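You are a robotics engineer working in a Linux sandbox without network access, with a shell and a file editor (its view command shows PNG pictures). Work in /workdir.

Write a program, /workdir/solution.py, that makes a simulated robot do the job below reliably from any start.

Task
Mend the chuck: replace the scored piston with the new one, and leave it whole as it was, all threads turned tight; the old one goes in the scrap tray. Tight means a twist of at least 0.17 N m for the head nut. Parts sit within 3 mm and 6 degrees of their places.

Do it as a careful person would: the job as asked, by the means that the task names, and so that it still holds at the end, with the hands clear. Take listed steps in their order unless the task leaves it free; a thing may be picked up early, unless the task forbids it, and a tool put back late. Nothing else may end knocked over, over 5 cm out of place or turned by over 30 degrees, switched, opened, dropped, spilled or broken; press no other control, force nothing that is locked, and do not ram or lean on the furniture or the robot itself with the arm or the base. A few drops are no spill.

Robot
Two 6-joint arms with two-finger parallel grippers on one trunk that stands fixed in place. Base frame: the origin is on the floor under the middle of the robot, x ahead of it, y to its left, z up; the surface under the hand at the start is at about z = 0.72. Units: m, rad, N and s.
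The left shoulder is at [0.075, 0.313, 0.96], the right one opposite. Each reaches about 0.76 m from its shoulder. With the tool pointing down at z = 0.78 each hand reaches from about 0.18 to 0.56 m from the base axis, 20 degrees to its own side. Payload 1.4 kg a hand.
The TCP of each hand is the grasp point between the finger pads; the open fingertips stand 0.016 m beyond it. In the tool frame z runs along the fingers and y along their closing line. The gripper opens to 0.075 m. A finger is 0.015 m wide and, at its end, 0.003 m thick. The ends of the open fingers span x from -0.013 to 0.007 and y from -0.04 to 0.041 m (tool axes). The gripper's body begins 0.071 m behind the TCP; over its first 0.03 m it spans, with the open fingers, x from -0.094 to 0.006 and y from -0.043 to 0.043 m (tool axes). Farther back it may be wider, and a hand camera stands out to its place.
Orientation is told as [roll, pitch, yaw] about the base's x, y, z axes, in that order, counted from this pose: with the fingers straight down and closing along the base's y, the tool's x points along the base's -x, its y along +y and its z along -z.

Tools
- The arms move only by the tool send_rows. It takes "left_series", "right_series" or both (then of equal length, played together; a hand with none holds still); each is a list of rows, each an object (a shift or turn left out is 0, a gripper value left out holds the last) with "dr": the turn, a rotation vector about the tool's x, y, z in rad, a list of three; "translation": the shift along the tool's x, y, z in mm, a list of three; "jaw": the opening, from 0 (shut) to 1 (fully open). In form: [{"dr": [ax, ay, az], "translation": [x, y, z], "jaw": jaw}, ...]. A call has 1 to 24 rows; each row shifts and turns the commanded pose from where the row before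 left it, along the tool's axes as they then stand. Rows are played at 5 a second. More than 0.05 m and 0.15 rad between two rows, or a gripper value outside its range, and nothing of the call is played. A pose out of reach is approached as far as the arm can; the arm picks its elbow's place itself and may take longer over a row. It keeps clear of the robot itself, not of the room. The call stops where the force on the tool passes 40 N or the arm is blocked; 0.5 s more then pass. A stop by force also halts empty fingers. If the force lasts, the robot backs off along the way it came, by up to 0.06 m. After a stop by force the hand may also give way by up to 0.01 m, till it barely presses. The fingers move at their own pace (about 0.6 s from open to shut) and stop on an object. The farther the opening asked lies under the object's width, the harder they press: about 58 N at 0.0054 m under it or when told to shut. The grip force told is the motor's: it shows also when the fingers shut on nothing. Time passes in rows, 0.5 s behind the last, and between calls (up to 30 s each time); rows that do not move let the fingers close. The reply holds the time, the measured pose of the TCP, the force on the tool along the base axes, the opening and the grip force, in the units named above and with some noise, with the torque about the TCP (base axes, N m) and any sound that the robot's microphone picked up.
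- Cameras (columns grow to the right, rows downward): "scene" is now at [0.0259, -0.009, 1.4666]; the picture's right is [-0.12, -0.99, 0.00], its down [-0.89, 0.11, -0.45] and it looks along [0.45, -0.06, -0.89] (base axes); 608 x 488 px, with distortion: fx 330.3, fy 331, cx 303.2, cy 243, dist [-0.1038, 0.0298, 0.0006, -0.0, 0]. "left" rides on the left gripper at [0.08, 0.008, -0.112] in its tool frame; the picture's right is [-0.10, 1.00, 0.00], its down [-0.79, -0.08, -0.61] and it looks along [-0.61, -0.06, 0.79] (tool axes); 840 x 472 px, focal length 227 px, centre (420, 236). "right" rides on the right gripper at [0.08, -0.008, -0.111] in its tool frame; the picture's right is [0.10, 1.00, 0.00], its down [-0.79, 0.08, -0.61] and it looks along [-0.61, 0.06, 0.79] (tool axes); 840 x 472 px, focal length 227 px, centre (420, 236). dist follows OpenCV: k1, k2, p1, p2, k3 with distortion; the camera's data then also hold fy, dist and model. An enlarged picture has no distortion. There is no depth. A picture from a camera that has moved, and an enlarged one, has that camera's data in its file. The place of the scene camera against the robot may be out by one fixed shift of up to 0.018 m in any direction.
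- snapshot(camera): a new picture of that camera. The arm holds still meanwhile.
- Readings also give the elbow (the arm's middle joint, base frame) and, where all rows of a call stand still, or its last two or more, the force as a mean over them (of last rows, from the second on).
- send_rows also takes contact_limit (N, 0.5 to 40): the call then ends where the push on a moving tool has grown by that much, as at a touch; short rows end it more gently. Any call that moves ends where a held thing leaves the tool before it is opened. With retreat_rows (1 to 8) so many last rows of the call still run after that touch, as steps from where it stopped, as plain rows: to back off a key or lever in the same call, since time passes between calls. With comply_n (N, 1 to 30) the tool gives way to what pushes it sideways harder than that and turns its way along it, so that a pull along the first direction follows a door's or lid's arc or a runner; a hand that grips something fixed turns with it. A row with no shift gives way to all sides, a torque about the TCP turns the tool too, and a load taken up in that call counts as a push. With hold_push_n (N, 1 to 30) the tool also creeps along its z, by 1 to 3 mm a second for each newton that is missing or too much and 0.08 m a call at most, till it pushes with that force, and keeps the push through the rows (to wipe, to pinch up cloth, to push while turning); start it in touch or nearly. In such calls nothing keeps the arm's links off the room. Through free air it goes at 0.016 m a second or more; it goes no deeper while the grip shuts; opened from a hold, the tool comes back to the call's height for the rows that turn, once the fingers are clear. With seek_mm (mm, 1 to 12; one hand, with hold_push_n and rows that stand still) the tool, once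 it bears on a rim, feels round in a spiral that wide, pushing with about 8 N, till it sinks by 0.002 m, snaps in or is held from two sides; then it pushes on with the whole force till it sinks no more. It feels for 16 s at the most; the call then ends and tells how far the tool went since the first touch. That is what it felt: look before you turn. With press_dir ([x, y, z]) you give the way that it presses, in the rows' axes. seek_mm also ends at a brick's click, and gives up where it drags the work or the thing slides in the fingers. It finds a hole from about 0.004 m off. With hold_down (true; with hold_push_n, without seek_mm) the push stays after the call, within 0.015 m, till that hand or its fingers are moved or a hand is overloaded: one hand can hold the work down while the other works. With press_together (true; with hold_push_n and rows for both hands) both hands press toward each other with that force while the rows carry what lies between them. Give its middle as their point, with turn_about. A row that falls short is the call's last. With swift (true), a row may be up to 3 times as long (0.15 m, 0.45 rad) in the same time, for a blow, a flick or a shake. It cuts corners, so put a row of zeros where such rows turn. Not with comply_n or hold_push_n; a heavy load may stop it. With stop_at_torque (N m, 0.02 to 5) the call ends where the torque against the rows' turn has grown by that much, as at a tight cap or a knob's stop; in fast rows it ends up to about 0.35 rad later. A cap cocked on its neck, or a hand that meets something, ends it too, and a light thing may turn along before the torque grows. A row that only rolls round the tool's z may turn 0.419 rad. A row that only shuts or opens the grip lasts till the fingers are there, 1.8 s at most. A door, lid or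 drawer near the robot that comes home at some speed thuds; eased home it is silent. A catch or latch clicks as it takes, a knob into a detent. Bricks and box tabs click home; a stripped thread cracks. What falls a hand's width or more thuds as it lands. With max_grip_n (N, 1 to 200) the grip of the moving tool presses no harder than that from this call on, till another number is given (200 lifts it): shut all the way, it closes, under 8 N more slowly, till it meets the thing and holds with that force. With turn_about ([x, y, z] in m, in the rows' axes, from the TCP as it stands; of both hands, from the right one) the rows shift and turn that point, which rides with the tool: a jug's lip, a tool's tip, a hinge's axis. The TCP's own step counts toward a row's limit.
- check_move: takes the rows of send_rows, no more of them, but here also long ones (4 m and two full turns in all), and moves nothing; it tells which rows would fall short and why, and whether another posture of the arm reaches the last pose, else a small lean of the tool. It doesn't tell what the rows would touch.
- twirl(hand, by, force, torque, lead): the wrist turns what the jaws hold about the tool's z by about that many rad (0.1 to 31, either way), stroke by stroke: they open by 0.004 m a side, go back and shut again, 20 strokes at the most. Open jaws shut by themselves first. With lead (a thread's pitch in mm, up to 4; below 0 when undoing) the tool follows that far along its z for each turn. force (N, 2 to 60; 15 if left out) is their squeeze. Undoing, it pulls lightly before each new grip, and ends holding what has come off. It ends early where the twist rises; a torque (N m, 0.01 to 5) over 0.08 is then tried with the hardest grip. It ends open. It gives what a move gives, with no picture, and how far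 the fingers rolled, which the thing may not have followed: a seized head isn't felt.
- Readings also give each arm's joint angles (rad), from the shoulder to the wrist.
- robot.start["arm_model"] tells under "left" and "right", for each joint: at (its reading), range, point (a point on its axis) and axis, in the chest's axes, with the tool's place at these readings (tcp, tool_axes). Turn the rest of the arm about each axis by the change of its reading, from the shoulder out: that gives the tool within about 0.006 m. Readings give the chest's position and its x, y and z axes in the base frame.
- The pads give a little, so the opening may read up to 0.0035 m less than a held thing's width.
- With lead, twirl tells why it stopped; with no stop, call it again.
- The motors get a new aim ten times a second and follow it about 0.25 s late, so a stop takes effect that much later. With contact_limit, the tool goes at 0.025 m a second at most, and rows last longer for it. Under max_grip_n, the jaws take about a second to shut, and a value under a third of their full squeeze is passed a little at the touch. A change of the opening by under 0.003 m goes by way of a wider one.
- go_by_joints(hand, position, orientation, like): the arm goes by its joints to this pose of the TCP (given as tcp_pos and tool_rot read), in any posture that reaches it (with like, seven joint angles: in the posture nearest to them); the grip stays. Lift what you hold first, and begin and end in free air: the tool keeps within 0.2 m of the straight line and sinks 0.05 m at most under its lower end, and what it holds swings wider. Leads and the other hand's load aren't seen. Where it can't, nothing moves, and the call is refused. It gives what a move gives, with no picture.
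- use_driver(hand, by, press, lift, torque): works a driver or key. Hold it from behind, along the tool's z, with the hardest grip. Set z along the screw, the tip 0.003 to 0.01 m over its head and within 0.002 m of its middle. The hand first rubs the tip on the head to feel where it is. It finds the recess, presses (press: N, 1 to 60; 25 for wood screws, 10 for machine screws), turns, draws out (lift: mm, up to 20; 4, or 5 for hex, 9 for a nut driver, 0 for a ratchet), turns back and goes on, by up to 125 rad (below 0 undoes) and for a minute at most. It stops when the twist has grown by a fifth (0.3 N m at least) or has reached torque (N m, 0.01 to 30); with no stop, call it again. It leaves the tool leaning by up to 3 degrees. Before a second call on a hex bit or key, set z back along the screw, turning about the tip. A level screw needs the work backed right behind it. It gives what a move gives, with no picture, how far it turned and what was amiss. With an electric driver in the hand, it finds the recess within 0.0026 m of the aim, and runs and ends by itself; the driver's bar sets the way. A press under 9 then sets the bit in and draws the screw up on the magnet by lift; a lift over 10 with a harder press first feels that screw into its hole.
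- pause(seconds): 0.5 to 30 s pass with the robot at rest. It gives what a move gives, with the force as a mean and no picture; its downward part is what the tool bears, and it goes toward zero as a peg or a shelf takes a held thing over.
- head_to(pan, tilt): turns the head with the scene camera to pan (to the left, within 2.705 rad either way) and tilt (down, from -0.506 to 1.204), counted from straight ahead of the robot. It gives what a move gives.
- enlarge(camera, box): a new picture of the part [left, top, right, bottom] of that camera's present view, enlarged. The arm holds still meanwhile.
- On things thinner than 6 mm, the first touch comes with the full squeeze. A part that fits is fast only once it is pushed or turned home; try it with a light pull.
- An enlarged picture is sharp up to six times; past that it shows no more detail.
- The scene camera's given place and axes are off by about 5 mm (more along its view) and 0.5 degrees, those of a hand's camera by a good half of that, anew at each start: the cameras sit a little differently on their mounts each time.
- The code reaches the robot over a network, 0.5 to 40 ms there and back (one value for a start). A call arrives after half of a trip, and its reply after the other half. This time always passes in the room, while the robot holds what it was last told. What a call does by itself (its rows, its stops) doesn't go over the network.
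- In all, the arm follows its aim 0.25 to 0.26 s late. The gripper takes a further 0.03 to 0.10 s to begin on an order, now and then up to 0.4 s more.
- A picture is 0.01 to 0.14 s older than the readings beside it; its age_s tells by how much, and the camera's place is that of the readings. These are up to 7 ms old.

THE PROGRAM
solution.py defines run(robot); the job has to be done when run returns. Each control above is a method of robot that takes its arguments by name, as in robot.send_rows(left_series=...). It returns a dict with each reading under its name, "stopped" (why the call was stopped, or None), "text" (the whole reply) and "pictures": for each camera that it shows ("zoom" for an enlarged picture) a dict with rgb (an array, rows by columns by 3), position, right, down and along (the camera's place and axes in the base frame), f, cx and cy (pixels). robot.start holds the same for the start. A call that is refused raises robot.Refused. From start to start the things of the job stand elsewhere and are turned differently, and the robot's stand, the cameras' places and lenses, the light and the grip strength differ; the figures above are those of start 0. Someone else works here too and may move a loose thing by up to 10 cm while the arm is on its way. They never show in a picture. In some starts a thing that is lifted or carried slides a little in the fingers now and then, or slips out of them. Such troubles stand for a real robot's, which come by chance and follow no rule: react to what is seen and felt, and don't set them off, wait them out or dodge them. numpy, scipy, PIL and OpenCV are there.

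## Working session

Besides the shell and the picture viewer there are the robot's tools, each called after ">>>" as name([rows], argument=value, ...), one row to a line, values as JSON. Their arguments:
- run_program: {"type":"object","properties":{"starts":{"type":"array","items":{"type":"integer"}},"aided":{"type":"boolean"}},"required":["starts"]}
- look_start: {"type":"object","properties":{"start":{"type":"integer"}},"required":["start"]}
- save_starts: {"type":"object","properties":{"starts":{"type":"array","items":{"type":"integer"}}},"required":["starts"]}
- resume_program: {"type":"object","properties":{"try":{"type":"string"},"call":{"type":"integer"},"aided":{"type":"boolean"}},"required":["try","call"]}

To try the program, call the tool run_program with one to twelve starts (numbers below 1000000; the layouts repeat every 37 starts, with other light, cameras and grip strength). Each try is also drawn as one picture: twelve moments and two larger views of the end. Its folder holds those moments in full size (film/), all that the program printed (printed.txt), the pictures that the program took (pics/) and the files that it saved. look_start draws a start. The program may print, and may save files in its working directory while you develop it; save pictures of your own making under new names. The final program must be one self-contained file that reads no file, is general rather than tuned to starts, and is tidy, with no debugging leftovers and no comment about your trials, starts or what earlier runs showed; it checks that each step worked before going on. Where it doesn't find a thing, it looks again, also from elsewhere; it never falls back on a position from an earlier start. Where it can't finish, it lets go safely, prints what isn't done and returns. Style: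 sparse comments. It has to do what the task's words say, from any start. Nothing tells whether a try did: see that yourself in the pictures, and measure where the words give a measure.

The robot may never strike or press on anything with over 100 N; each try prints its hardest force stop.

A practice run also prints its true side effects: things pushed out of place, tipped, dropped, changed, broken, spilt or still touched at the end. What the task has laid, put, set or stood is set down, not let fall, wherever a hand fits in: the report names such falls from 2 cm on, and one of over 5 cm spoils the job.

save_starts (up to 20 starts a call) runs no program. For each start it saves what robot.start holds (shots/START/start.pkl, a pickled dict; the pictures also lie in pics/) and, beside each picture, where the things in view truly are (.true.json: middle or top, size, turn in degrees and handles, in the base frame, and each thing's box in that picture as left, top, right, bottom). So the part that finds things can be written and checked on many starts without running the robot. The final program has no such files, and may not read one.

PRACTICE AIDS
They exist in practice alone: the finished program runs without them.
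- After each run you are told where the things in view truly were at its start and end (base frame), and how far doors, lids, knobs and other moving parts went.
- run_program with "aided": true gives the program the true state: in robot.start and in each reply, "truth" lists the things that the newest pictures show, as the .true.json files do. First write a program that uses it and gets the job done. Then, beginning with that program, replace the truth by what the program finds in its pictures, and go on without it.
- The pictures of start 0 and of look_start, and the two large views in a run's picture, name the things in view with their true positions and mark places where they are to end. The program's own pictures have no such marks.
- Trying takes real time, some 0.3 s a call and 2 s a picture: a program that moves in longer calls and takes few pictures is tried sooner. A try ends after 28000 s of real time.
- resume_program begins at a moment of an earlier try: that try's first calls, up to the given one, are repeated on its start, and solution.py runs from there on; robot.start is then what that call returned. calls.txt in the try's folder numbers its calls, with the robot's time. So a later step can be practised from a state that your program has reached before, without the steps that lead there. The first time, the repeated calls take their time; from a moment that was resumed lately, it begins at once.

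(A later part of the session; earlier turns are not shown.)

```bash
cd /workdir && cat src/e_scene.py src/f_bench.py
```

```text
# ---------------------------------------------------------------- the table from above

CELL = 4.0
CORNER = np.array([0.0, -760.0])
GRID = CORNER + CELL * np.stack(np.mgrid[0:240, 0:380], -1)
ON_TABLE = stiffness((30, 30, 1.5), (0.2, 0.2, 20))
NO_MATCH = SimpleNamespace(merit=0.0, T=None)


def from_above(shot, image, height=0.0):
    points = np.dstack([GRID, np.full(GRID.shape[:2], TABLE + height)])
    pixels = shot.project(points)
    return (sample(image.astype(np.float32), pixels) > 0.5) & shot.shows(pixels, 1)


def lookup(chart, points):
    at = np.clip(np.round((np.asarray(points)[..., :2] - CORNER) / CELL).astype(int), 0, np.array(chart.shape) - 1)
    return chart[at[..., 0], at[..., 1]]


def share(chart, size):
    return cv2.blur(chart.astype(np.float32), (int(size / CELL) | 1,) * 2)


def inset(chart):
    """For each cell of a region, how far it lies from the region's edge."""
    return CELL * cv2.distanceTransform(chart.astype(np.uint8), cv2.DIST_L2, 5)


def largest(mask, weight=None):
    labels = cv2.connectedComponents(mask.astype(np.uint8), connectivity=4)[1]
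    sizes = np.bincount(labels.ravel(), (mask if weight is None else mask * weight).ravel())
    return mask & (labels == sizes.argmax())


def peaks(chart, apart, count):
    chart = chart.copy()
    for _ in range(count):
        at = GRID[np.unravel_index(chart.argmax(), chart.shape)]
        if chart.max() <= 0.02:
            return
        chart[norm(GRID - at) < apart] = 0
        yield at


class Survey:
    """What a wide shot tells of the table: where its top is bare, and where things of some colour stand."""

    def __init__(self, shot):
        self.shot, soft = shot, shot.soft(0.7)
        pixels = np.stack(np.meshgrid(*map(np.arange, shot.size)), -1)
        level = shot.on_level(pixels, TABLE)
        ahead = (level[..., 0] > 220) & (norm(level[..., :2] - (330, 0)) < 380) & (shot.rays(pixels)[..., 2] < 0)
        calm = norm(np.concatenate(np.gradient(soft * (1, 0.5, 0.5), axis=(0, 1)), -1)) < 0.022
        light = soft[..., 0] > np.median(soft[ahead, 0] if ahead.any() else 0) - 0.5
        bare = largest(calm & light, ahead)
        self.tone = soft - (np.median(soft[bare & ahead], 0) if np.any(bare & ahead) else 0)
        bare = largest(bare & (abs(self.tone[..., 1]) < 0.09) & (abs(self.tone[..., 2] - 0.05) < 0.15), ahead)
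        self.bare = from_above(shot, cv2.dilate(bare.astype(np.uint8), np.ones((3, 3), np.uint8)))
        top = np.zeros(self.bare.shape, np.uint8)
        if self.bare.any():
            cv2.fillConvexPoly(top, cv2.convexHull(np.argwhere(self.bare)[:, ::-1].astype(np.int32)), 1)
        self.top = top > 0

    def places(self, stuff):
        """Likely places, the best first, of the dark chuck or of a red or blue tray."""
        light, red, yellow = np.moveaxis(self.tone, -1, 0)
        mask, height = {'black': ((light < -0.5) & (abs(red) < 0.55) & (yellow > -0.8), 50),
                        'red': (red > 0.9, 15), 'blue': ((yellow < -0.8) & (red < -0.3), 6)}[stuff]
        found = from_above(self.shot, mask, height) & (inset(self.top) > height)
        return [np.r_[at, TABLE] for at in peaks(share(share(found, 90), 60) * share(self.bare, 220), 110, 4)]


def turns(count, period=np.pi):
    return [upright((0, 0, 0), period * k / count) for k in range(count)]


def hunt(shot, solids, places, rests, reach, others=(), prior=ON_TABLE, grain=1.5):
    """The best fit of a body that lies in one of these ways, within reach of one of these places."""
    found = []
    for place in places:
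        scale = shot.f / max(apply(inv(shot.T), place)[2], 50.0)
        for rest in rests:
            T = pose(place) @ rest
            outline = Outline(shot, solids, T, others)
            if len(outline.points) >= 25:
                shifts, scores = outline.scan(shot, reach * scale, max(2, int(grain * scale)))
                middle = apply(T, outline.points.mean(0))
                there = shot.on_level(shot.project(middle) + shifts[scores.argmax()], middle[2])
                found.append((scores.max(), pose(there - middle) @ T))
    found.sort(key=lambda item: -item[0])
    fits = [Fit([shot], solids, T, prior, others, slack=1.5 * grain) for _, T in found[:6]]
    fits = [Fit([shot], solids, fit.T, prior, others) for fit in fits]
    return max(fits, key=lambda fit: fit.merit, default=None)


def better(*fits):
    return max(fits, key=lambda fit: fit.merit)
# ---------------------------------------------------------------- what stands on the bench

def hand_shape():
    """Points on the shut fingers, the gripper's body and the camera in the tool's axes, and how each moves with the opening."""
    heights, ends, thickness = np.transpose([(-50, -93, 25), (-46, -93, 23), (-41, -68, 20), (-31, -48, 16), (-16, -32, 9), (2, -18, 5), (16, -4, 2.5)])
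    finger = [(x, y, z) for z in np.linspace(16, -47, 10) for y in (0, np.interp(z, heights, thickness))
              for x in np.linspace(np.interp(z, heights, ends), 6, 2 - int(np.interp(z, heights, ends) / 10))]
    body = [(x, y, -71) for x in np.linspace(-94, 6, 9) for y in (6, 19, 32, 45)]
    body += [(x, y, z) for x, z in ((60, -92), (80, -98), (100, -105), (108, -130)) for y in (6, 18, 30)]
    body += [(x, 40, z) for x in (-85, -44, -3) for z in (-100, -135, -170, -215)]
    half, moves = np.vstack([finger, body]), np.repeat([(0, 0.5, 0), (0, 0, 0)], [len(finger), len(body)], 0)
    return np.vstack([half, half * (1, -1, 1)]), np.vstack([moves, -moves])


HAND, SPREAD = hand_shape()
BERTH = np.clip(0.15 * (TIP - HAND[:, 2]) - 1, -1, 7)


def scrapes(tool, width, things=()):
    """How far a hand would come too near to the table or to the very shape of one of these things."""
    points = apply(tool, HAND + SPREAD * width)
    depths = [thing.bite(points) for thing in things if thing.depth_of(points).max() > -7]
    return max(0.0, (np.max([TABLE - points[:, 2], *depths], 0) + BERTH).max())


def cheapest(options):
    return min(options, key=lambda option: option[0])


class Thing:
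    def __init__(self, name, solids, unseen=()):
        self.name, self.solids, self.bulk, self.round = name, solids, [*solids, *unseen], is_round(solids)
        self.hull = np.vstack([solid.hull() for solid in solids])
        self.low, self.high = self.hull.min(0) * (1, 1, 0), self.hull.max(0)
        self.middle = (self.low + self.high) / 2
        self.T, self.yaw, self.last = None, 0.0, np.zeros(3)
        self.seated = self.astray = False

    def forget(self):
        self.last, self.T, self.seated, self.astray = apply(self.T, self.middle), None, False, True

    def lost(self, how):
        self.forget()
        return Trouble(f'the {self.name} {how}')

    def corners(self, margin=0.0):
        return np.array(np.meshgrid(*zip(self.low - margin, self.high + margin))).reshape(3, -1).T

    def depth_of(self, points):
        """How deep each point lies in the thing's box; below zero outside."""
        p = apply(inv(self.T), points)
        return np.minimum(p - self.low, self.high - p).min(-1)

    def bite(self, points):
        """The same for its very shape."""
        p = apply(inv(self.T), points)
        return np.max([solid.depth_of(p) for solid in self.bulk], 0)

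    def covers(self, point, margin=0.0):
        return np.all(abs(apply(inv(self.T), np.r_[point[:2], TABLE])[:2]) < self.high[:2] + margin)

    def stands_at(self, T):
        """Of the two ways round in which an oblong thing may stand, take the one nearer to how it last stood."""
        self.yaw += wrap(yaw_of(T) - self.yaw, np.pi)
        self.T = upright(T[:3, 3], self.yaw)


class Part(Thing):
    """A part of the chuck. It starts to engage at entry above its seat. The fingertips go down to grip, the pads bear at waist."""
    # Roll and pitch, in degrees, at which a part may be let go on its way back to standing, and how much is left to do then.
    ROUND_LAYS = [(0, 0, 0), (0, 10, 1), (0, 20, 3), (0, 90, 12), (0, 98, 13), (0, 106, 15), (0, 180, 24), (0, 150, 26)]
    FLAT_LAYS = [(0, 0, 0), (0, 15, 2), (20, 0, 3), (42, 0, 5), (90, 0, 12), (110, 0, 15), (0, 90, 16), (0, 98, 18), (180, 0, 30)]
    LEANS = (0, 12, -12, 25, -24, 37, -30, 47, -35, 53)

    def __init__(self, name, solids, seat, entry, width, grip, waist, leans, weight=0.4):
        super().__init__(name, solids)
        self.seat, self.entry, self.grip, self.waist, self.weight = np.array(seat, float), entry, grip, waist, weight
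        self.width = self.span = width
        self.leans, self.seated, self.in_hand = np.radians(leans), True, None
        self.fitted = [solid.moved(self.seat) for solid in solids]
        self.lays = [(cost, self.lying(sign * roll, sign * pitch))
                     for roll, pitch, cost in (self.ROUND_LAYS if self.round else self.FLAT_LAYS) for sign in (1, -1)]

    def fills(self, arm):
        return abs(arm.width + 1.3 - self.span) < 3

    def lying(self, roll, pitch, yaw=0):
        """Its pose on a floor at the origin, turned by these degrees."""
        axes = Rotation.from_euler('xyz', (roll, pitch, yaw), degrees=True).as_matrix()
        return pose((*-(axes @ self.middle)[:2], -(self.hull @ axes[2]).min()), axes)

    def rests(self, propped=False):
        """The ways in which it may lie after a fall: by itself, or propped on something."""
        if self.round:
            tipped = [self.lying(0, pitch, yaw) for pitch in ((25, 70, 115, 150) if propped else (52, 90)) for yaw in range(0, 360, 20)]
            return [self.lying(0, 0), self.lying(0, 180), *tipped]
        tilts = [(0, 0), (90, 0), (-90, 0), (180, 0), (0, 90), (0, -90)] if self.waist > 5 else [(0, 0)]
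        if propped:
            tilts = [sign * np.array(tilt) for tilt in ((20, 0), (42, 0), (66, 0), (0, 12), (0, 28), (0, 45), (0, 62)) for sign in (1, -1)]
        return [self.lying(*tilt, yaw) for tilt in tilts for yaw in range(0, 180, 10)]

    def best_lay(self, in_hand, span):
        """The pose nearest to standing in which this grip can set it down, and its cost."""
        return next(((cost, lay) for cost, lay in self.lays if scrapes(raised(lay, TABLE) @ inv(in_hand), span + 8) < 1), (np.inf, None))

    def holds(self, T):
        """Ways to take hold of it as it lies, the best first: a cost, its pose in the tool's axes and its width there."""
        if self.round:
            level = np.arctan2(T[2, 1], T[2, 0])
            pinches = [((0, 0, np.mean(solid.z)), (-np.sin(a), np.cos(a), 0), 2 * solid.radius)
                       for solid in self.solids if np.ptp(solid.z) > 8 for a in level + np.radians(range(0, 180, 20))]
        else:
            x, y = self.high[:2] - 4
            edges = [(0, y), (0, -y), (x, 0), (-x, 0), *np.multiply(SIGNS, (42, y))]
            pinches = [((along, 0, self.waist), (0, 1, 0), self.width) for along in (0, 20, -20, 42, -42)]
            pinches += [((*at, self.waist), (0, 0, 1), 2 * self.waist) for at in edges]
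        holds = []
        for (at, across, span), sign, lean, depth in product(pinches, (1, -1), self.LEANS, (7, 4, 2.3)):
            closing = sign * T[:3, :3] @ across
            if abs(closing[2]) < 0.7:
                tool = pose(apply(T, at), level_about(closing)) @ hand(-UP * depth, 0, lean * DEG)
                points = apply(inv(T) @ tool, HAND + SPREAD * (span + 2))
                if all(solid.depth_of(points).max() < 0 for solid in self.solids):
                    cost = abs(lean) / 25 + 5 / depth + norm(at - UP * self.waist) / 25 + 5 * abs(closing[2])
                    holds.append((cost + self.best_lay(inv(tool) @ T, span)[0], inv(tool) @ T, span))
        holds.sort(key=lambda hold: hold[0])
        return [(cost - holds[0][0], in_hand, span) for cost, in_hand, span in holds]


class Bench:
    """Keeps track of where things are, from the cameras."""

    def __init__(self, robot):
        self.robot = robot
        self.arms = [Arm(robot, side) for side in ('left', 'right')]
        self.chuck = Thing('chuck', BODY, FITTINGS)
        self.scrap, self.stock = Thing('scrap tray', tray('red', 130, 110, 25)), Thing('blue tray', tray('blue', 120, 100, 11))
        self.nuts = [Part('head nut', NUT, (x, y, 97), 8, 24.5, 6, 13, (0, 12, 22, 32, 40)) for x, y in STUDS]
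        self.head = Part('jaw head', HEAD, (0, 0, 71), 34, 45, 6, 13, (0, 12, -12, 24, -24, 36), 2.0)
        self.bush = Part('guide bush', BUSH, (0, 0, 66.5), 23.5, 26, 6.5, 10, (8, 18, 28, 38))
        self.gasket = Part('gasket', GASKET, (0, 0, 66), 39, 48, 0, 2.5, (0, 12, -12, 24, -24, 36))
        self.old = Part('scored piston', piston('rust', 'black'), (0, 0, 46), 20, 10, 24, 31, (15, 0, 28, 40, 48))
        self.new = Part('new piston', piston('mirror', 'ring'), (0, 0, 46), 20, 10, 24, 31, (15, 0, 28, 40, 48))
        self.new.seated = False
        self.parts = [*self.nuts, self.head, self.bush, self.gasket, self.old, self.new]
        self.gaze, self.lift = tuple(robot.start['head pan, tilt']), 0.0
        self.arm = self.survey = self.bare = self.blocked = None
        self.kept = {}

    def things(self, *but):
        for arm in self.arms:
            if arm.part:
                arm.carry_along()
        return [t for t in (self.chuck, self.scrap, self.stock, *self.parts) if t.T is not None and t not in but]

    def bodies(self, *but):
        return [(thing.solids, thing.T) for thing in self.things(*but)]

    def stack(self):
        return [self.chuck] + [part for part in self.parts if part.seated]

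    def stack_solids(self):
        return BODY + [solid for part in self.stack()[1:] for solid in part.fitted]

    def seat_of(self, part):
        return self.chuck.T @ pose(part.seat)

    def floor_at(self, point):
        trays = [t for t in (self.scrap, self.stock) if t.T is not None]
        return np.r_[point[:2], TABLE + 4 * any(t.covers(point) for t in trays)]

    # The scene camera

    def scene_shot(self, points=None):
        lens = self.robot.start['pictures']['scene']
        size = np.array(lens['rgb'].shape[1::-1])
        low, high = np.zeros(2), size
        if points is not None:
            p = apply(inv(self.survey.shot.T), points)
            flat = p[:, :2] / np.maximum(p[:, 2:], 50)
            k1, k2 = lens.get('dist', (0, 0))[:2]
            r2 = np.minimum((flat ** 2).sum(1, keepdims=True), 2)
            pixels = flat * (1 + k1 * r2 + k2 * r2 ** 2) * lens['f'] + (lens['cx'], lens['cy'])
            low = np.clip(pixels.min(0), 0, size - 40)
            high = np.clip(pixels.max(0), low + 40, size)
        shot = Shot(self.robot.enlarge(camera='scene', box=[int(v) for v in (*low, *high)])['pictures']['zoom'])
        shot.T = raised(shot.T, self.lift)
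        return shot

    def scene_view(self, place, radius):
        return self.scene_shot([place + (radius * a, radius * b, 20) for a, b in SIGNS])

    def surveys(self):
        """Wide views of the table, the head turning to another side for each."""
        pan, tilt = self.robot.start['head pan, tilt']
        for gaze in ((pan, tilt), (pan - 0.45, 1.0), (pan + 0.45, 1.0)):
            if gaze != self.gaze:
                self.robot.head_to(pan=gaze[0], tilt=gaze[1])
                self.gaze = gaze
            self.survey = Survey(self.scene_shot())
            yield self.survey

    def find_chuck(self):
        for survey in self.surveys():
            for place in survey.places('black'):
                fit = hunt(self.scene_view(place, 150), self.stack_solids(), [place], turns(30, 2 * np.pi), 75,
                           prior=stiffness(30, (0.3, 0.3, 20)), grain=3)
                print('chuck?', place, fit and (fit.score, fit.T[:3, 3], yaw_of(fit.T) / DEG))  #D
                if fit and fit.score > 0.55:
                    self.lift += TABLE - fit.T[2, 3]
                    self.chuck.T = upright((*fit.T[:2, 3], TABLE), yaw_of(fit.T))
                    for part in self.stack()[1:]:
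                        part.T = self.seat_of(part)
                    return
        raise Trouble('the chuck is not in sight')

    def find_tray(self, thing, surveys):
        for survey in surveys:
            for place in survey.places(thing.solids[0].stuff)[:2]:
                fit = hunt(self.scene_view(place, 130), thing.solids, [place], turns(18), 55, self.bodies(thing), grain=2.5)
                print(thing.name, place, fit and (fit.score, fit.T[:3, 3], yaw_of(fit.T) / DEG))  #D
                if fit and fit.score > 0.33:
                    thing.T = upright((*fit.T[:2, 3], TABLE), yaw_of(fit.T))
                    return True
        return False

    def shadow(self, things, margin):
        """The cells of the table that these things hide from the scene camera."""
        chart = np.zeros(GRID.shape[:2], np.uint8)
        for thing in things:
            ground = self.survey.shot.on_level(self.survey.shot.project(apply(thing.T, thing.corners(margin))), TABLE)
            cv2.fillConvexPoly(chart, cv2.convexHull(((ground[:, 1::-1] - CORNER[::-1]) / CELL).astype(np.int32)), 1)
        return chart > 0

    def map_table(self):
        """Chart where there is table under the known things, and where unknown things may stand in the hands' way."""
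        self.bare = self.survey.bare | (self.shadow(self.things(), 25) & self.survey.top)
        self.bare = cv2.morphologyEx(self.bare.astype(np.uint8), cv2.MORPH_CLOSE, np.ones((4, 4), np.uint8)) > 0
        shoulders = [(arm.chain.points[0][:2] - CORNER) / CELL for arm in self.arms]
        between_us = np.zeros(self.bare.shape, np.uint8)
        cv2.fillConvexPoly(between_us, cv2.convexHull(np.vstack([np.argwhere(self.bare), shoulders])[:, ::-1].astype(np.int32)), 1)
        free = self.bare | ((between_us > 0) & ((inset(self.survey.top) < 12) | (GRID[..., 0] < 240)))
        self.blocked = inset(~free)

    def find_part(self, part, rests):
        """Look for a loose part all over the table, beginning where it was last seen; tells the best match."""
        best = NO_MATCH
        for survey in self.surveys():
            known = [thing for thing in self.things(part) if thing not in (self.scrap, self.stock)]
            odd = ~survey.bare & (inset(survey.top) > 8) & ~self.shadow(known, -8) & (inset(~survey.bare) < 90)
            odd &= (share(survey.bare, 100) > 0.4) | self.shadow(self.things(part), 40)
            odd &= np.min([norm(GRID - arm.chain.points[0][:2]) for arm in self.arms], 0) < 680
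            places = [self.floor_at(at) for at in GRID[::8, ::8][share(odd, 36)[::8, ::8] > 0.04]]
            places.sort(key=lambda place: norm(place - part.last))
            while places and best.merit < 0.62:
                middle = np.mean([p for p in places if norm(p - places[0]) < 160], 0)
                near = [abs(p - middle).max() < 100 or p is places[0] for p in places]
                best = better(best, self.match(self.scene_view(middle, 130), part, [p for p, n in zip(places, near) if n], rests, 26))
                places = [p for p, n in zip(places, near) if not n]
            if best.merit > 0.5:
                break
        return best

    def match(self, shot, part, places, rests, reach, prior=ON_TABLE):
        fit = hunt(shot, part.solids, places, rests, reach, self.bodies(part), prior, grain=max(1.5, reach / 17))
        print('  match', len(self.robot.log), part.name, len(places), len(rests), fit and '%.2f %d %s tilt %.0f %s' % (fit.merit, fit.count, apply(fit.T, part.middle), tilt_of(fit.T) / DEG, self.taken(part, fit.T)), 'cpu %.0f' % time.process_time())  #D
        return fit if fit and not self.taken(part, fit.T) else NO_MATCH

    # The hands' cameras

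    def fix(self, arm):
        """Learn the hand's true pose from how its camera sees the chuck."""
        T, C = arm.T, self.chuck.T
        carry = lever(C[:3, 3] - T[:3, 3])
        doubt = carry @ arm.doubt() @ carry.T
        search = np.clip(2 * np.sqrt(np.trace(doubt[:3, :3])), 8, 70)
        shot = arm.look(apply(C, self.chuck.corners(search / 2) + UP * 5))
        if shot is None:
            return False
        solids, others, prior = self.stack_solids(), self.bodies(*self.stack()), np.linalg.inv(4 * doubt)
        fit = Fit([shot], solids, C, prior, others)
        if fit.score < 0.6:
            wide = Fit([shot], solids, C, prior, others, search=search, slack=4)
            fit = max(fit, Fit([shot], solids, wide.T, prior, others), key=lambda f: f.score)
        true, back = C @ inv(fit.T) @ arm.T, np.linalg.inv(carry)
        print('  fix', len(self.robot.log), '%.2f %d' % (fit.score, fit.count), gap(true, arm.T) / U)  #D
        if fit.score < 0.55 or fit.count < 120:
            return False
        arm.learn(true, back @ np.linalg.inv(fit.info / 4 + stiffness(50, 20)) @ back.T)
        return True

    def see(self, arm, thing, reach):
        """Find a thing that stands within reach of where it was last seen."""
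        shot = arm.look(apply(thing.T, thing.corners(6) + reach * np.sign(thing.corners()) * (1, 1, 0)))
        if shot is None:
            return False
        steps = np.arange(-(reach // 32), reach // 32 + 1) * 32
        places = [self.floor_at(thing.T[:2, 3] + (x, y)) - UP * 4 * (thing is self.scrap) for x in steps for y in steps]
        rests = [upright((0, 0, 0), yaw_of(thing.T)) @ T for T in turns(1 if thing.round or reach < 32 else 18)]
        prior, others = stiffness((30, 30, 0.03 if thing in self.nuts else 4), (0.1, 0.1, 20)), self.bodies(thing)
        for height in (0,) if thing in self.nuts else (0, 9, -9):
            fit = hunt(shot, thing.solids, [place + UP * height for place in places], rests, min(reach, 24), others, prior)
            print('  see', len(self.robot.log), thing.name, reach, height, fit and ('%.2f %d' % (fit.score, fit.count), fit.T[:3, 3], gap(fit.T, thing.T) / U))  #D
            if fit and fit.merit > (0.34 if thing is self.scrap else 0.44) and not self.taken(thing, fit.T):
                thing.stands_at(fit.T)
                return True
        return False

    def taken(self, thing, T):
        """Whether something else is known to be where a small part seems to be."""
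        middle = apply(T, [thing.middle])
        return thing.round and any(other.bite(middle)[0] > -4 for other in self.things(thing))

    def places_in(self, shot, middle, step):
        """Places round a point, on the table and on top of the chuck, at which a shot shows more than a plain surface."""
        steps = np.arange(-(115 // step), 115 // step + 1) * step
        places = [self.floor_at(middle[:2] + shift) for shift in product(steps, steps)]
        places += list(apply(self.chuck.T, list(product((-36, 0, 36), (0,), (69, 100)))))
        patch = np.dstack([*np.mgrid[-20:21:4, -20:21:4], np.full((11, 11), 8)])
        pixels = [shot.project(place + patch) for place in places]
        tones = [sample(shot.tone, at)[shot.shows(at)] for at in pixels]
        return [p for p, seen in zip(places, tones) if len(seen) > 30 and seen.std(0).max() > 0.09 and lookup(self.blocked, p) < 25]

    def loosened(self, shot, part, fit):
        """The same match, or one that is free to tilt and rise if that suits the shot clearly better."""
        loose = fit
        for slack in (3, 3, 1.5) if fit.merit else ():
            loose = Fit([shot], part.solids, loose.T, stiffness(8, 8), self.bodies(part), slack=slack)
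        fit.merit and print('  loose %.2f %d %s tilt %.0f' % (loose.merit, loose.count, apply(loose.T, part.middle), tilt_of(loose.T) / DEG))  #D
        return loose if loose.merit > fit.merit + 0.06 and not self.taken(part, loose.T) else fit

    def see_on_chuck(self, arm, part):
        """Whether the camera shows a part on its seat or on its way there."""
        seat = self.seat_of(part)
        shot = arm.look(apply(seat, np.vstack([part.corners(8), part.corners() + UP * part.entry])))
        prior = stiffness((0.05, 0.05, 3), 0.1) if part.round else stiffness(2, 1)
        for height in np.arange(0, part.entry, 3) if shot else ():
            fit = Fit([shot], part.solids, raised(seat, height), prior, self.bodies(part))
            print('  sits', len(self.robot.log), part.name, '%.2f %d' % (fit.score, fit.count), gap(fit.T, seat) / U)  #D
            if fit.score > (0.35 if part is self.bush else 0.45):
                part.T, part.seated = raised(seat, fit.T[2, 3] - seat[2, 3]), True
                return True
        return False

    def is_home(self, part):
        return part.seated and part.T[2, 3] < self.seat_of(part)[2, 3] + 2.2

    def see_held(self, arm):
        """Measure how the part sits between the fingers; tells how far it has slid."""
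        part = arm.part
        shot = arm.look(apply(arm.T @ part.in_hand, part.corners(14)))
        others = self.bodies(part)
        axes = np.kron(np.eye(2), arm.T[:3, :3])
        firm = stiffness((2, 2, 0.03 if part in self.nuts else 0.5), 0.1 if part.round else 1)
        fit = Fit([shot], part.solids, part.T, axes @ firm @ axes.T, others)
        loose = Fit([shot], part.solids, part.T, axes @ stiffness((2, 0.3, 6), (0.3, 4, 0.3)) @ axes.T, others, search=10, slack=3)
        loose = Fit([shot], part.solids, loose.T, axes @ stiffness((2, 0.3, 2), (0.3, 2, 0.3)) @ axes.T, others)
        print('  held', len(self.robot.log), part.name, *['%.2f %d %s' % (f.score, f.count, (axes.T @ gap(f.T, part.T) / U).round(1)) for f in (fit, loose)])  #D
        if loose.score > fit.score + 0.08:
            fit = loose
        if fit.score > 0.42:
            part.in_hand = inv(arm.T) @ fit.T
```

```bash
cd /workdir && sed -n 1,330p src/g_job.py
```

```text
# ---------------------------------------------------------------- moving things about

def grip_of(part, lean, yaw=0.0):
    """The part's pose in the axes of a tool that holds it."""
    return inv(hand(UP * part.grip, yaw, lean))


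class Hands(Bench):
    """Picks, carries and sets down parts, clear of everything else."""
    STAND = np.array([180.0, 915.0])

    def other(self, arm):
        return self.arms[arm is self.arms[0]]

    def holder(self, part):
        return next((arm for arm in self.arms if arm.part is part), None)

    def clash(self, points, things):
        """How far these points would reach into the margin round a thing, the robot's stand or unknown ground."""
        depths = [thing.depth_of(points).max() + 8 for thing in things]
        depths.append((self.STAND - points[:, ::2]).min(1).max())
        depths.append(np.minimum(lookup(self.blocked, points), TABLE + 280 - points[:, 2]).max())
        return max(0.0, *depths)

    def above(self, arm, T, rise):
        """The pose that much higher, or as high as the arm reaches."""
        return next((raised(T, h) for h in np.arange(rise, 0, -6) if arm.room(raised(T, h)) > DEG), T)

    def travel(self, arm, goal, jaw=None):
        """Go up, across and down to a pose, no higher than the things in the way ask for."""
        load = apply(arm.part.in_hand, arm.part.hull[::3]) if arm.part else np.zeros((0, 3))
        shape = np.vstack([HAND + SPREAD * max(arm.width, jaw or 0), load])
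        things, pace, best = self.things(arm.part), 13 if arm.part else 30, None
        short = norm(gap(goal, arm.T)[:2]) < 20
        for level in TABLE + np.array([0] * int(short) + [60, 90, 120, 132, 150, 180, 230, 280]):
            ends = [self.above(arm, T, level - apply(T, shape)[:, 2].min()) for T in (arm.T, goal)]
            up, down = arm.line([ends[0]], 20), arm.line([goal], 15, start=ends[1])
            across = arm.arc(up[-1], down[0], pace)
            swept = [apply(arm.true_pose(q), shape) for q in np.linspace(across[0], across[-1], len(across) * pace // 13)]
            depth = sum(max(self.clash(points, things), TABLE + 14 - points[:, 2].min()) for points in swept)
            if best is None or depth < best[0] - 5:
                best = depth, up + across[1:] + down[1:]
            if best[0] < 5:
                break
        print('  travel', arm.side, goal[:3, 3].round(), 'level', level, 'clash', round(best[0]), len(best[1]))  #D
        arm.parked = False
        mishap(self, arm, eased(best[1]))  #D
        arm.steer(eased(best[1]), jaw=jaw)
        arm.settle(goal, 10)

    def park(self, arm):
        if not arm.parked:
            rest = hand(arm.chain.points[0] * (0, 1.07, 0) + (270, 0, TABLE + 340), 0, 25 * DEG)
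            up = arm.line([self.above(arm, arm.T, TABLE + 190 - arm.T[2, 3])], 25)
            arm.steer(eased(up + arm.arc(up[-1], arm.joints_for(rest))[1:]))
            arm.parked = True

    def park_both(self):
        for arm in self.arms:
            self.park(arm)

    def view_of(self, arm, place, height, turn, lean):
        bearing = arm.bearing(place)
        for back in range(20, 400, 20):
            tip = np.r_[place[:2] - back * np.array([np.cos(bearing), np.sin(bearing)]), TABLE + height]
            tip[0] = max(tip[0], self.STAND[0] + 80)
            view = hand(tip, bearing + turn * DEG * min(1, 60 / back), (lean + min(back / 10, 20)) * DEG)
            if arm.room(view) > 6 * DEG:
                return view
        raise Trouble(f'the {arm.side} hand gets no view of its work')

    def wake(self, arm):
        """Clear the way for an arm and, the first time, find where its camera and its hand truly are."""
        self.park(self.other(arm))
        if arm.sighted:
            return
        reach = norm(GRID - arm.chain.points[0][:2])
        plain = inset(self.bare & ~self.shadow(self.things(), 0)) * (reach < 470) * (GRID[..., 0] > 350)
        for at in peaks(plain, 80, 4):
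            yaw = arm.bearing(np.r_[at, 0])
            self.travel(arm, hand((*(at - 70 * np.array([np.cos(yaw), np.sin(yaw)])), TABLE + 150), yaw))
            if arm.find_mount():
                break
        fixes = 0
        for view in ((175, 0, 10), (150, 45, 0), (150, -45, 0), (140, 0, 32), (140, 80, 10), (160, -20, 20)):
            self.travel(arm, self.view_of(arm, self.chuck.T[:3, 3], *view))
            fixes += self.fix(arm)
        if fixes < 3:
            raise Trouble(f"the {arm.side} hand's camera does not find the chuck")
        arm.sighted = True

    def strain(self, arm, tool, rise):
        """A cost for how near the joints come to their ends at a pose and that much above it."""
        room = arm.room(raised(tool, rise), tool) / DEG
        return max(0, 8 - room) ** 2 / 6 if room > 1 else np.inf

    def stance(self, arm, part, T, in_hand):
        """What it costs to hold a part at this pose, and for a round part that stands the turn of that pose which costs least."""
        on_chuck = self.chuck.covers(T[:3, 3])
        top = max(apply(t.T, t.corners())[:, 2].max() for t in self.stack() if t is not part)
        rise = top + 10 - T[2, 3] if on_chuck else 45
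        things = self.things(part, *(self.stack() if on_chuck else ()))
        beside = [thing for thing in things if not thing.covers(T[:3, 3])]
        bearing, best = arm.bearing(T[:3, 3]), (np.inf, None)
        yaws = sorted(range(-100, 101, 20), key=abs) if part.round and tilt_of(T) < 3 * DEG else []
        for turned in [upright(T[:3, 3], bearing + yaw * DEG) for yaw in yaws] or [T]:
            tool = turned @ inv(in_hand)
            cost = abs(wrap(heading(tool) - bearing))
            if cost < best[0]:
                cost += self.clash(apply(tool, HAND + SPREAD * (part.span + 16)), beside) / 2
            if cost < best[0]:
                cost += self.strain(arm, tool, rise) if scrapes(tool, part.span + 16, things) < 5 else np.inf
            if cost < best[0]:
                best = cost, turned
        return best

    def plan(self, arm, part, *poses, leans=None):
        """The cost of the best grip with which an arm gets a part to all of these poses, and that grip."""
        best = (np.inf, None)
        for k, lean in enumerate(leans or part.leans):
            for yaw in (0,) if part.round else (0, np.pi):
                if k < best[0]:
                    grip = grip_of(part, lean, yaw)
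                    best = cheapest([best, (k + sum(self.stance(arm, part, T, grip)[0] for T in poses), grip)])
        return best

    def tool_at(self, arm, part, T, in_hand):
        """The pose of a tool that holds a part at this place."""
        T = None if in_hand is None else self.stance(arm, part, T, in_hand)[1]
        if T is None:
            raise Trouble(f'the {arm.side} hand cannot hold the {part.name} there')
        return T @ inv(in_hand)

    def free_spot(self, part, near, arms, cost, patience=np.inf):
        """The pose on bare table, close to a point and to these arms, that suits a cost best."""
        free = self.bare.copy()
        for thing in self.things(part) + [place for owner, place in self.kept.items() if owner is not part]:
            free &= thing.depth_of(np.dstack([GRID, np.full(free.shape, thing.T[2, 3] + 1)])) < 0
        room, edge = inset(free), inset(self.bare)
        reach = np.max([norm(GRID - arm.chain.points[0][:2]) for arm in arms], 0)
        outline = np.array([(x, y, 0) for x in np.linspace(part.low[0], part.high[0], 5) for y in (part.low[1], 0, part.high[1])])
        spots = []
        for at in GRID[::4, ::4][((room > 35) & (reach < 600))[::4, ::4]]:
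            for turn in turns(1 if part.round else 8, 2 * np.pi):
                T = upright((*at, TABLE), yaw_of(self.chuck.T)) @ turn
                clear = lookup(room, apply(T, outline)).min()
                if clear > 22:
                    risk = max(0, 40 - clear) / 8 + max(0, (130 if part.round else 80) - lookup(edge, apply(T, outline)).min()) / 20
                    spots.append((norm(at - near[:2]) / 40 + risk + max(0, lookup(reach, at) - (440 if part.round else 400)) / 15, T))
        best, tried = (np.inf, None), 0
        for base, T in sorted(spots, key=lambda spot: spot[0]):
            if base + 1.5 < best[0] and tried < patience:
                best = cheapest([best, (base + cost(T), T)])
                tried += best[1] is not None
        if best[1] is None:
            raise Trouble(f'there is no free place for the {part.name}')
        print('  spot', part.name, apply(inv(self.chuck.T), best[1][:3, 3]), round(best[0], 1))  #D
        return best[1]

    def clamp(self, arm, part, force=200):
        arm.jaws(0, max_grip_n=force)
        if not part.fills(arm):
            show(arm, 'MISSED')  #D
            raise part.lost('is not between the fingers')

    def hold(self, arm, part, in_hand):
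        arm.part, part.seated, part.in_hand = part, False, in_hand.copy()
        part.in_hand[1, 3] -= apply(in_hand, UP * part.waist)[1]
        if part.round:
            part.in_hand = part.in_hand @ upright((0, 0, 0), np.arctan2(-in_hand[1, 0], in_hand[1, 1]))

    def release(self, arm):
        part = arm.give_up()
        arm.go(arm.T)
        arm.jaws(part.span + 14)

    def pick(self, arm, part, grip):
        """Take a loose part from where it stands."""
        self.wake(arm)
        hover = part.high[2] - part.grip + 18
        for _ in range(4):
            tool = self.tool_at(arm, part, part.T, grip)
            self.travel(arm, raised(tool, hover), jaw=part.width + 20)
            self.fix(arm)
            if not (self.see(arm, part, 20) or self.see(arm, part, 110)):
                raise part.lost('is not where it was')
            if norm(gap(part.T, tool @ grip)[:2]) < 6:
                break
        if part.round:
            part.T = upright(part.T[:3, 3], yaw_of(tool @ grip))
        tool = part.T @ inv(grip)
        arm.settle(raised(tool, hover - 12), 1.5)
        arm.settle(raised(tool, max(0, 4 - part.grip)), 0.8, pace=6)
        if part.grip < 4:
            arm.go(raised(tool, -2), pace=2)
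        self.clamp(arm, part)
        self.hold(arm, part, inv(arm.T) @ part.T)
        arm.go(raised(arm.T, 20), pace=6)
        self.see_held(arm)

    def set_down(self, arm, T):
        """Lower the held part until the table or a tray bears it, and let go."""
        part = arm.part
        self.travel(arm, raised(self.tool_at(arm, part, T, part.in_hand), 20))
        self.see_held(arm)
        self.fix(arm)
        tool = (upright(T[:3, 3], yaw_of(arm.T @ part.in_hand)) if part.round and tilt_of(T) < 3 * DEG else T) @ inv(part.in_hand)
        arm.settle(raised(tool, 10), 2, tries=2)
        for depth in range(5, 26, 5):
            arm.go(raised(tool, -depth), pace=3)
            show(arm, 'put %.1f' % (arm.T[2, 3] - tool[2, 3]))  #D
            if arm.T[2, 3] > tool[2, 3] - depth + 3:
                break
        if arm.T[2, 3] > tool[2, 3] + 10:
            self.bare &= norm(GRID - T[:2, 3]) > 20
            raise Trouble(f'something is in the way of the {part.name}')
        self.release(arm)
        arm.go(backed(arm.T, part.high[2] - part.grip + 18), pace=8)

    def put(self, arm, T):
        part = arm.part
        self.set_down(arm, T)
        part.stands_at(upright(self.floor_at(part.T[:3, 3]), part.yaw))
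        if not self.see(arm, part, 15):
            raise part.lost('does not stand where it was put')

    def bring(self, part, goal, arms, leans=None):
        """Get a part into the fingers of one of these arms, with a grip that suits its goal; by way of the table if need be."""
        def to_goal(arm, *poses):
            return self.plan(arm, part, *poses, goal, leans=leans)

        taker = min(arms, key=lambda arm: to_goal(arm)[0])
        giver, limit = self.holder(part), to_goal(taker)[0] + 5
        if giver in arms and self.stance(giver, part, goal, part.in_hand)[0] < limit:
            return giver
        if not giver:
            giver = min(self.arms, key=lambda arm: self.plan(arm, part, part.T)[0])
            cost, grip, arm = cheapest((*to_goal(arm, part.T), arm) for arm in arms)
            print('BRING', part.name, cost, limit, arm.side)  #D
            if cost < limit + self.plan(giver, part, part.T)[0]:
                self.pick(arm, part, grip)
                return arm
            self.pick(giver, part, self.plan(giver, part, part.T)[1])
        between_us = (giver.chain.points[0] + taker.chain.points[0]) / 2 + (280, 0, 0)
        self.put(giver, self.free_spot(part, between_us, (giver, taker),
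                                       lambda T: self.stance(giver, part, T, part.in_hand)[0] + to_goal(taker, T)[0] - limit + 5))
        self.pick(taker, part, to_goal(taker, part.T)[1])
        return taker


# ---------------------------------------------------------------- parts gone astray

class Rescue(Hands):
    """Finds a part that has fallen or been moved, and stands it where it can be picked as usual."""

    def search(self, part):
        """Look from close by where the part was last seen and round the chuck, then all over the table."""
        arm = min(self.arms, key=lambda arm: norm(arm.chain.points[0] - part.last) + 200 * arm.parked)
        step, views, best = 32 if part.round else 56, [], NO_MATCH
        chuck = self.chuck.T[:3, 3]
        for arm, middle, turn in ((arm, part.last, 0), (arm, part.last, 60), (self.arm, chuck, -80), (self.arm, chuck, 80)):
            self.wake(arm)
            self.travel(arm, self.view_of(arm, middle, 140, turn, 0), jaw=OPEN)
            self.fix(arm)
            if self.chuck.covers(part.last, 60) and self.see_on_chuck(arm, part):
                return
            shot = arm.look([(*middle[:2] + 140 * np.array(sign), TABLE + 10) for sign in SIGNS])
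            if shot:
                views.append((shot, self.places_in(shot, middle, step)))
                best = better(best, self.loosened(shot, part, self.match(shot, part, views[-1][1], part.rests(), 0.8 * step)))
            if best.merit > 0.58:
                break
        if best.merit < 0.5:
            self.park_both()
            best = better(best, self.find_part(part, part.rests()))
        for shot, places in views:
            if best.merit < 0.5:
                fit = self.match(shot, part, places, part.rests(propped=True), 0.8 * step, stiffness(15, 8))
                best = better(best, self.loosened(shot, part, fit))
        if best.merit < 0.42:
            raise Trouble(f'the {part.name} is not in sight')
        part.T = best.T

    def best_hold(self, part, T, holds, arms):
        """The cost of the best of these holds on a part at this pose, with the arm, the grip and its width."""
        things, best = self.things(part), (np.inf, None, None, None)
        rise = TABLE + 125 - T[2, 3] if self.chuck.covers(T[:3, 3], 40) else 45
        for base, in_hand, span in holds:
            if base >= best[0]:
                break
            tool = T @ inv(in_hand)
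            scrape = max(scrapes(backed(tool, away), span + 13, things) for away in (0, 15))
            for arm in arms if scrape < 4 else ():
                cost = base + 1.5 * scrape + (3 if arm.parked else norm(gap(tool, arm.T)[3:]) / 2)
                cost += self.clash(apply(tool, HAND + SPREAD * span), ()) / 4
                if cost < best[0]:
                    best = cheapest([best, (cost + self.strain(arm, tool, rise), arm, in_hand, span)])
        return best

    def check_lying(self, arm, part):
        """Measure anew how a part lies, unless something hides it from this hand."""
        shot = arm.look(apply(part.T, part.corners(24)))
        if shot and len(Outline(shot, part.solids, part.T, self.bodies(part)).points) > 45:
            fit = self.match(shot, part, [part.T[:3, 3]], [pose(axes=part.T[:3, :3])], 16, stiffness((30, 30, 1.5), (1, 1, 20)))
            fit = self.loosened(shot, part, fit)
            if fit.merit < 0.4:
                raise part.lost('does not lie as it seemed to')
            part.T = fit.T

    def grab(self, part):
        """Take up a part however it lies."""
        for attempt in range(5):
            cost, arm, in_hand, span = self.best_hold(part, part.T, part.holds(part.T), self.arms)
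            if not arm:
                raise part.lost('lies where no hand gets hold of it')
            tool = part.T @ inv(in_hand)
            print('GRAB', part.name, 'cost %.1f' % cost, arm.side, span, 'z axis', tool[:3, 2], 'y axis', tool[:3, 1], 'lay', part.best_lay(in_hand, span)[0])  #D
            hover = backed(tool, 35)
            if scrapes(hover, span + 35, self.things(part)):
                hover = self.above(arm, hover, TABLE + 135 - hover[2, 3])
            if attempt and norm(gap(hover, arm.T)[:2]) < 15 and norm(gap(hover, arm.T)[3:]) < 0.4:
                break
            self.wake(arm)
            self.travel(arm, hover, jaw=span + 13)
            self.fix(arm)
            self.check_lying(arm, part)
        else:
            raise part.lost('does not lie still')
        arm.jaws(span + 13)
        for goal, within in ((hover, 1.5), (backed(tool, 35), 2), (backed(tool, 14), 1)):
```

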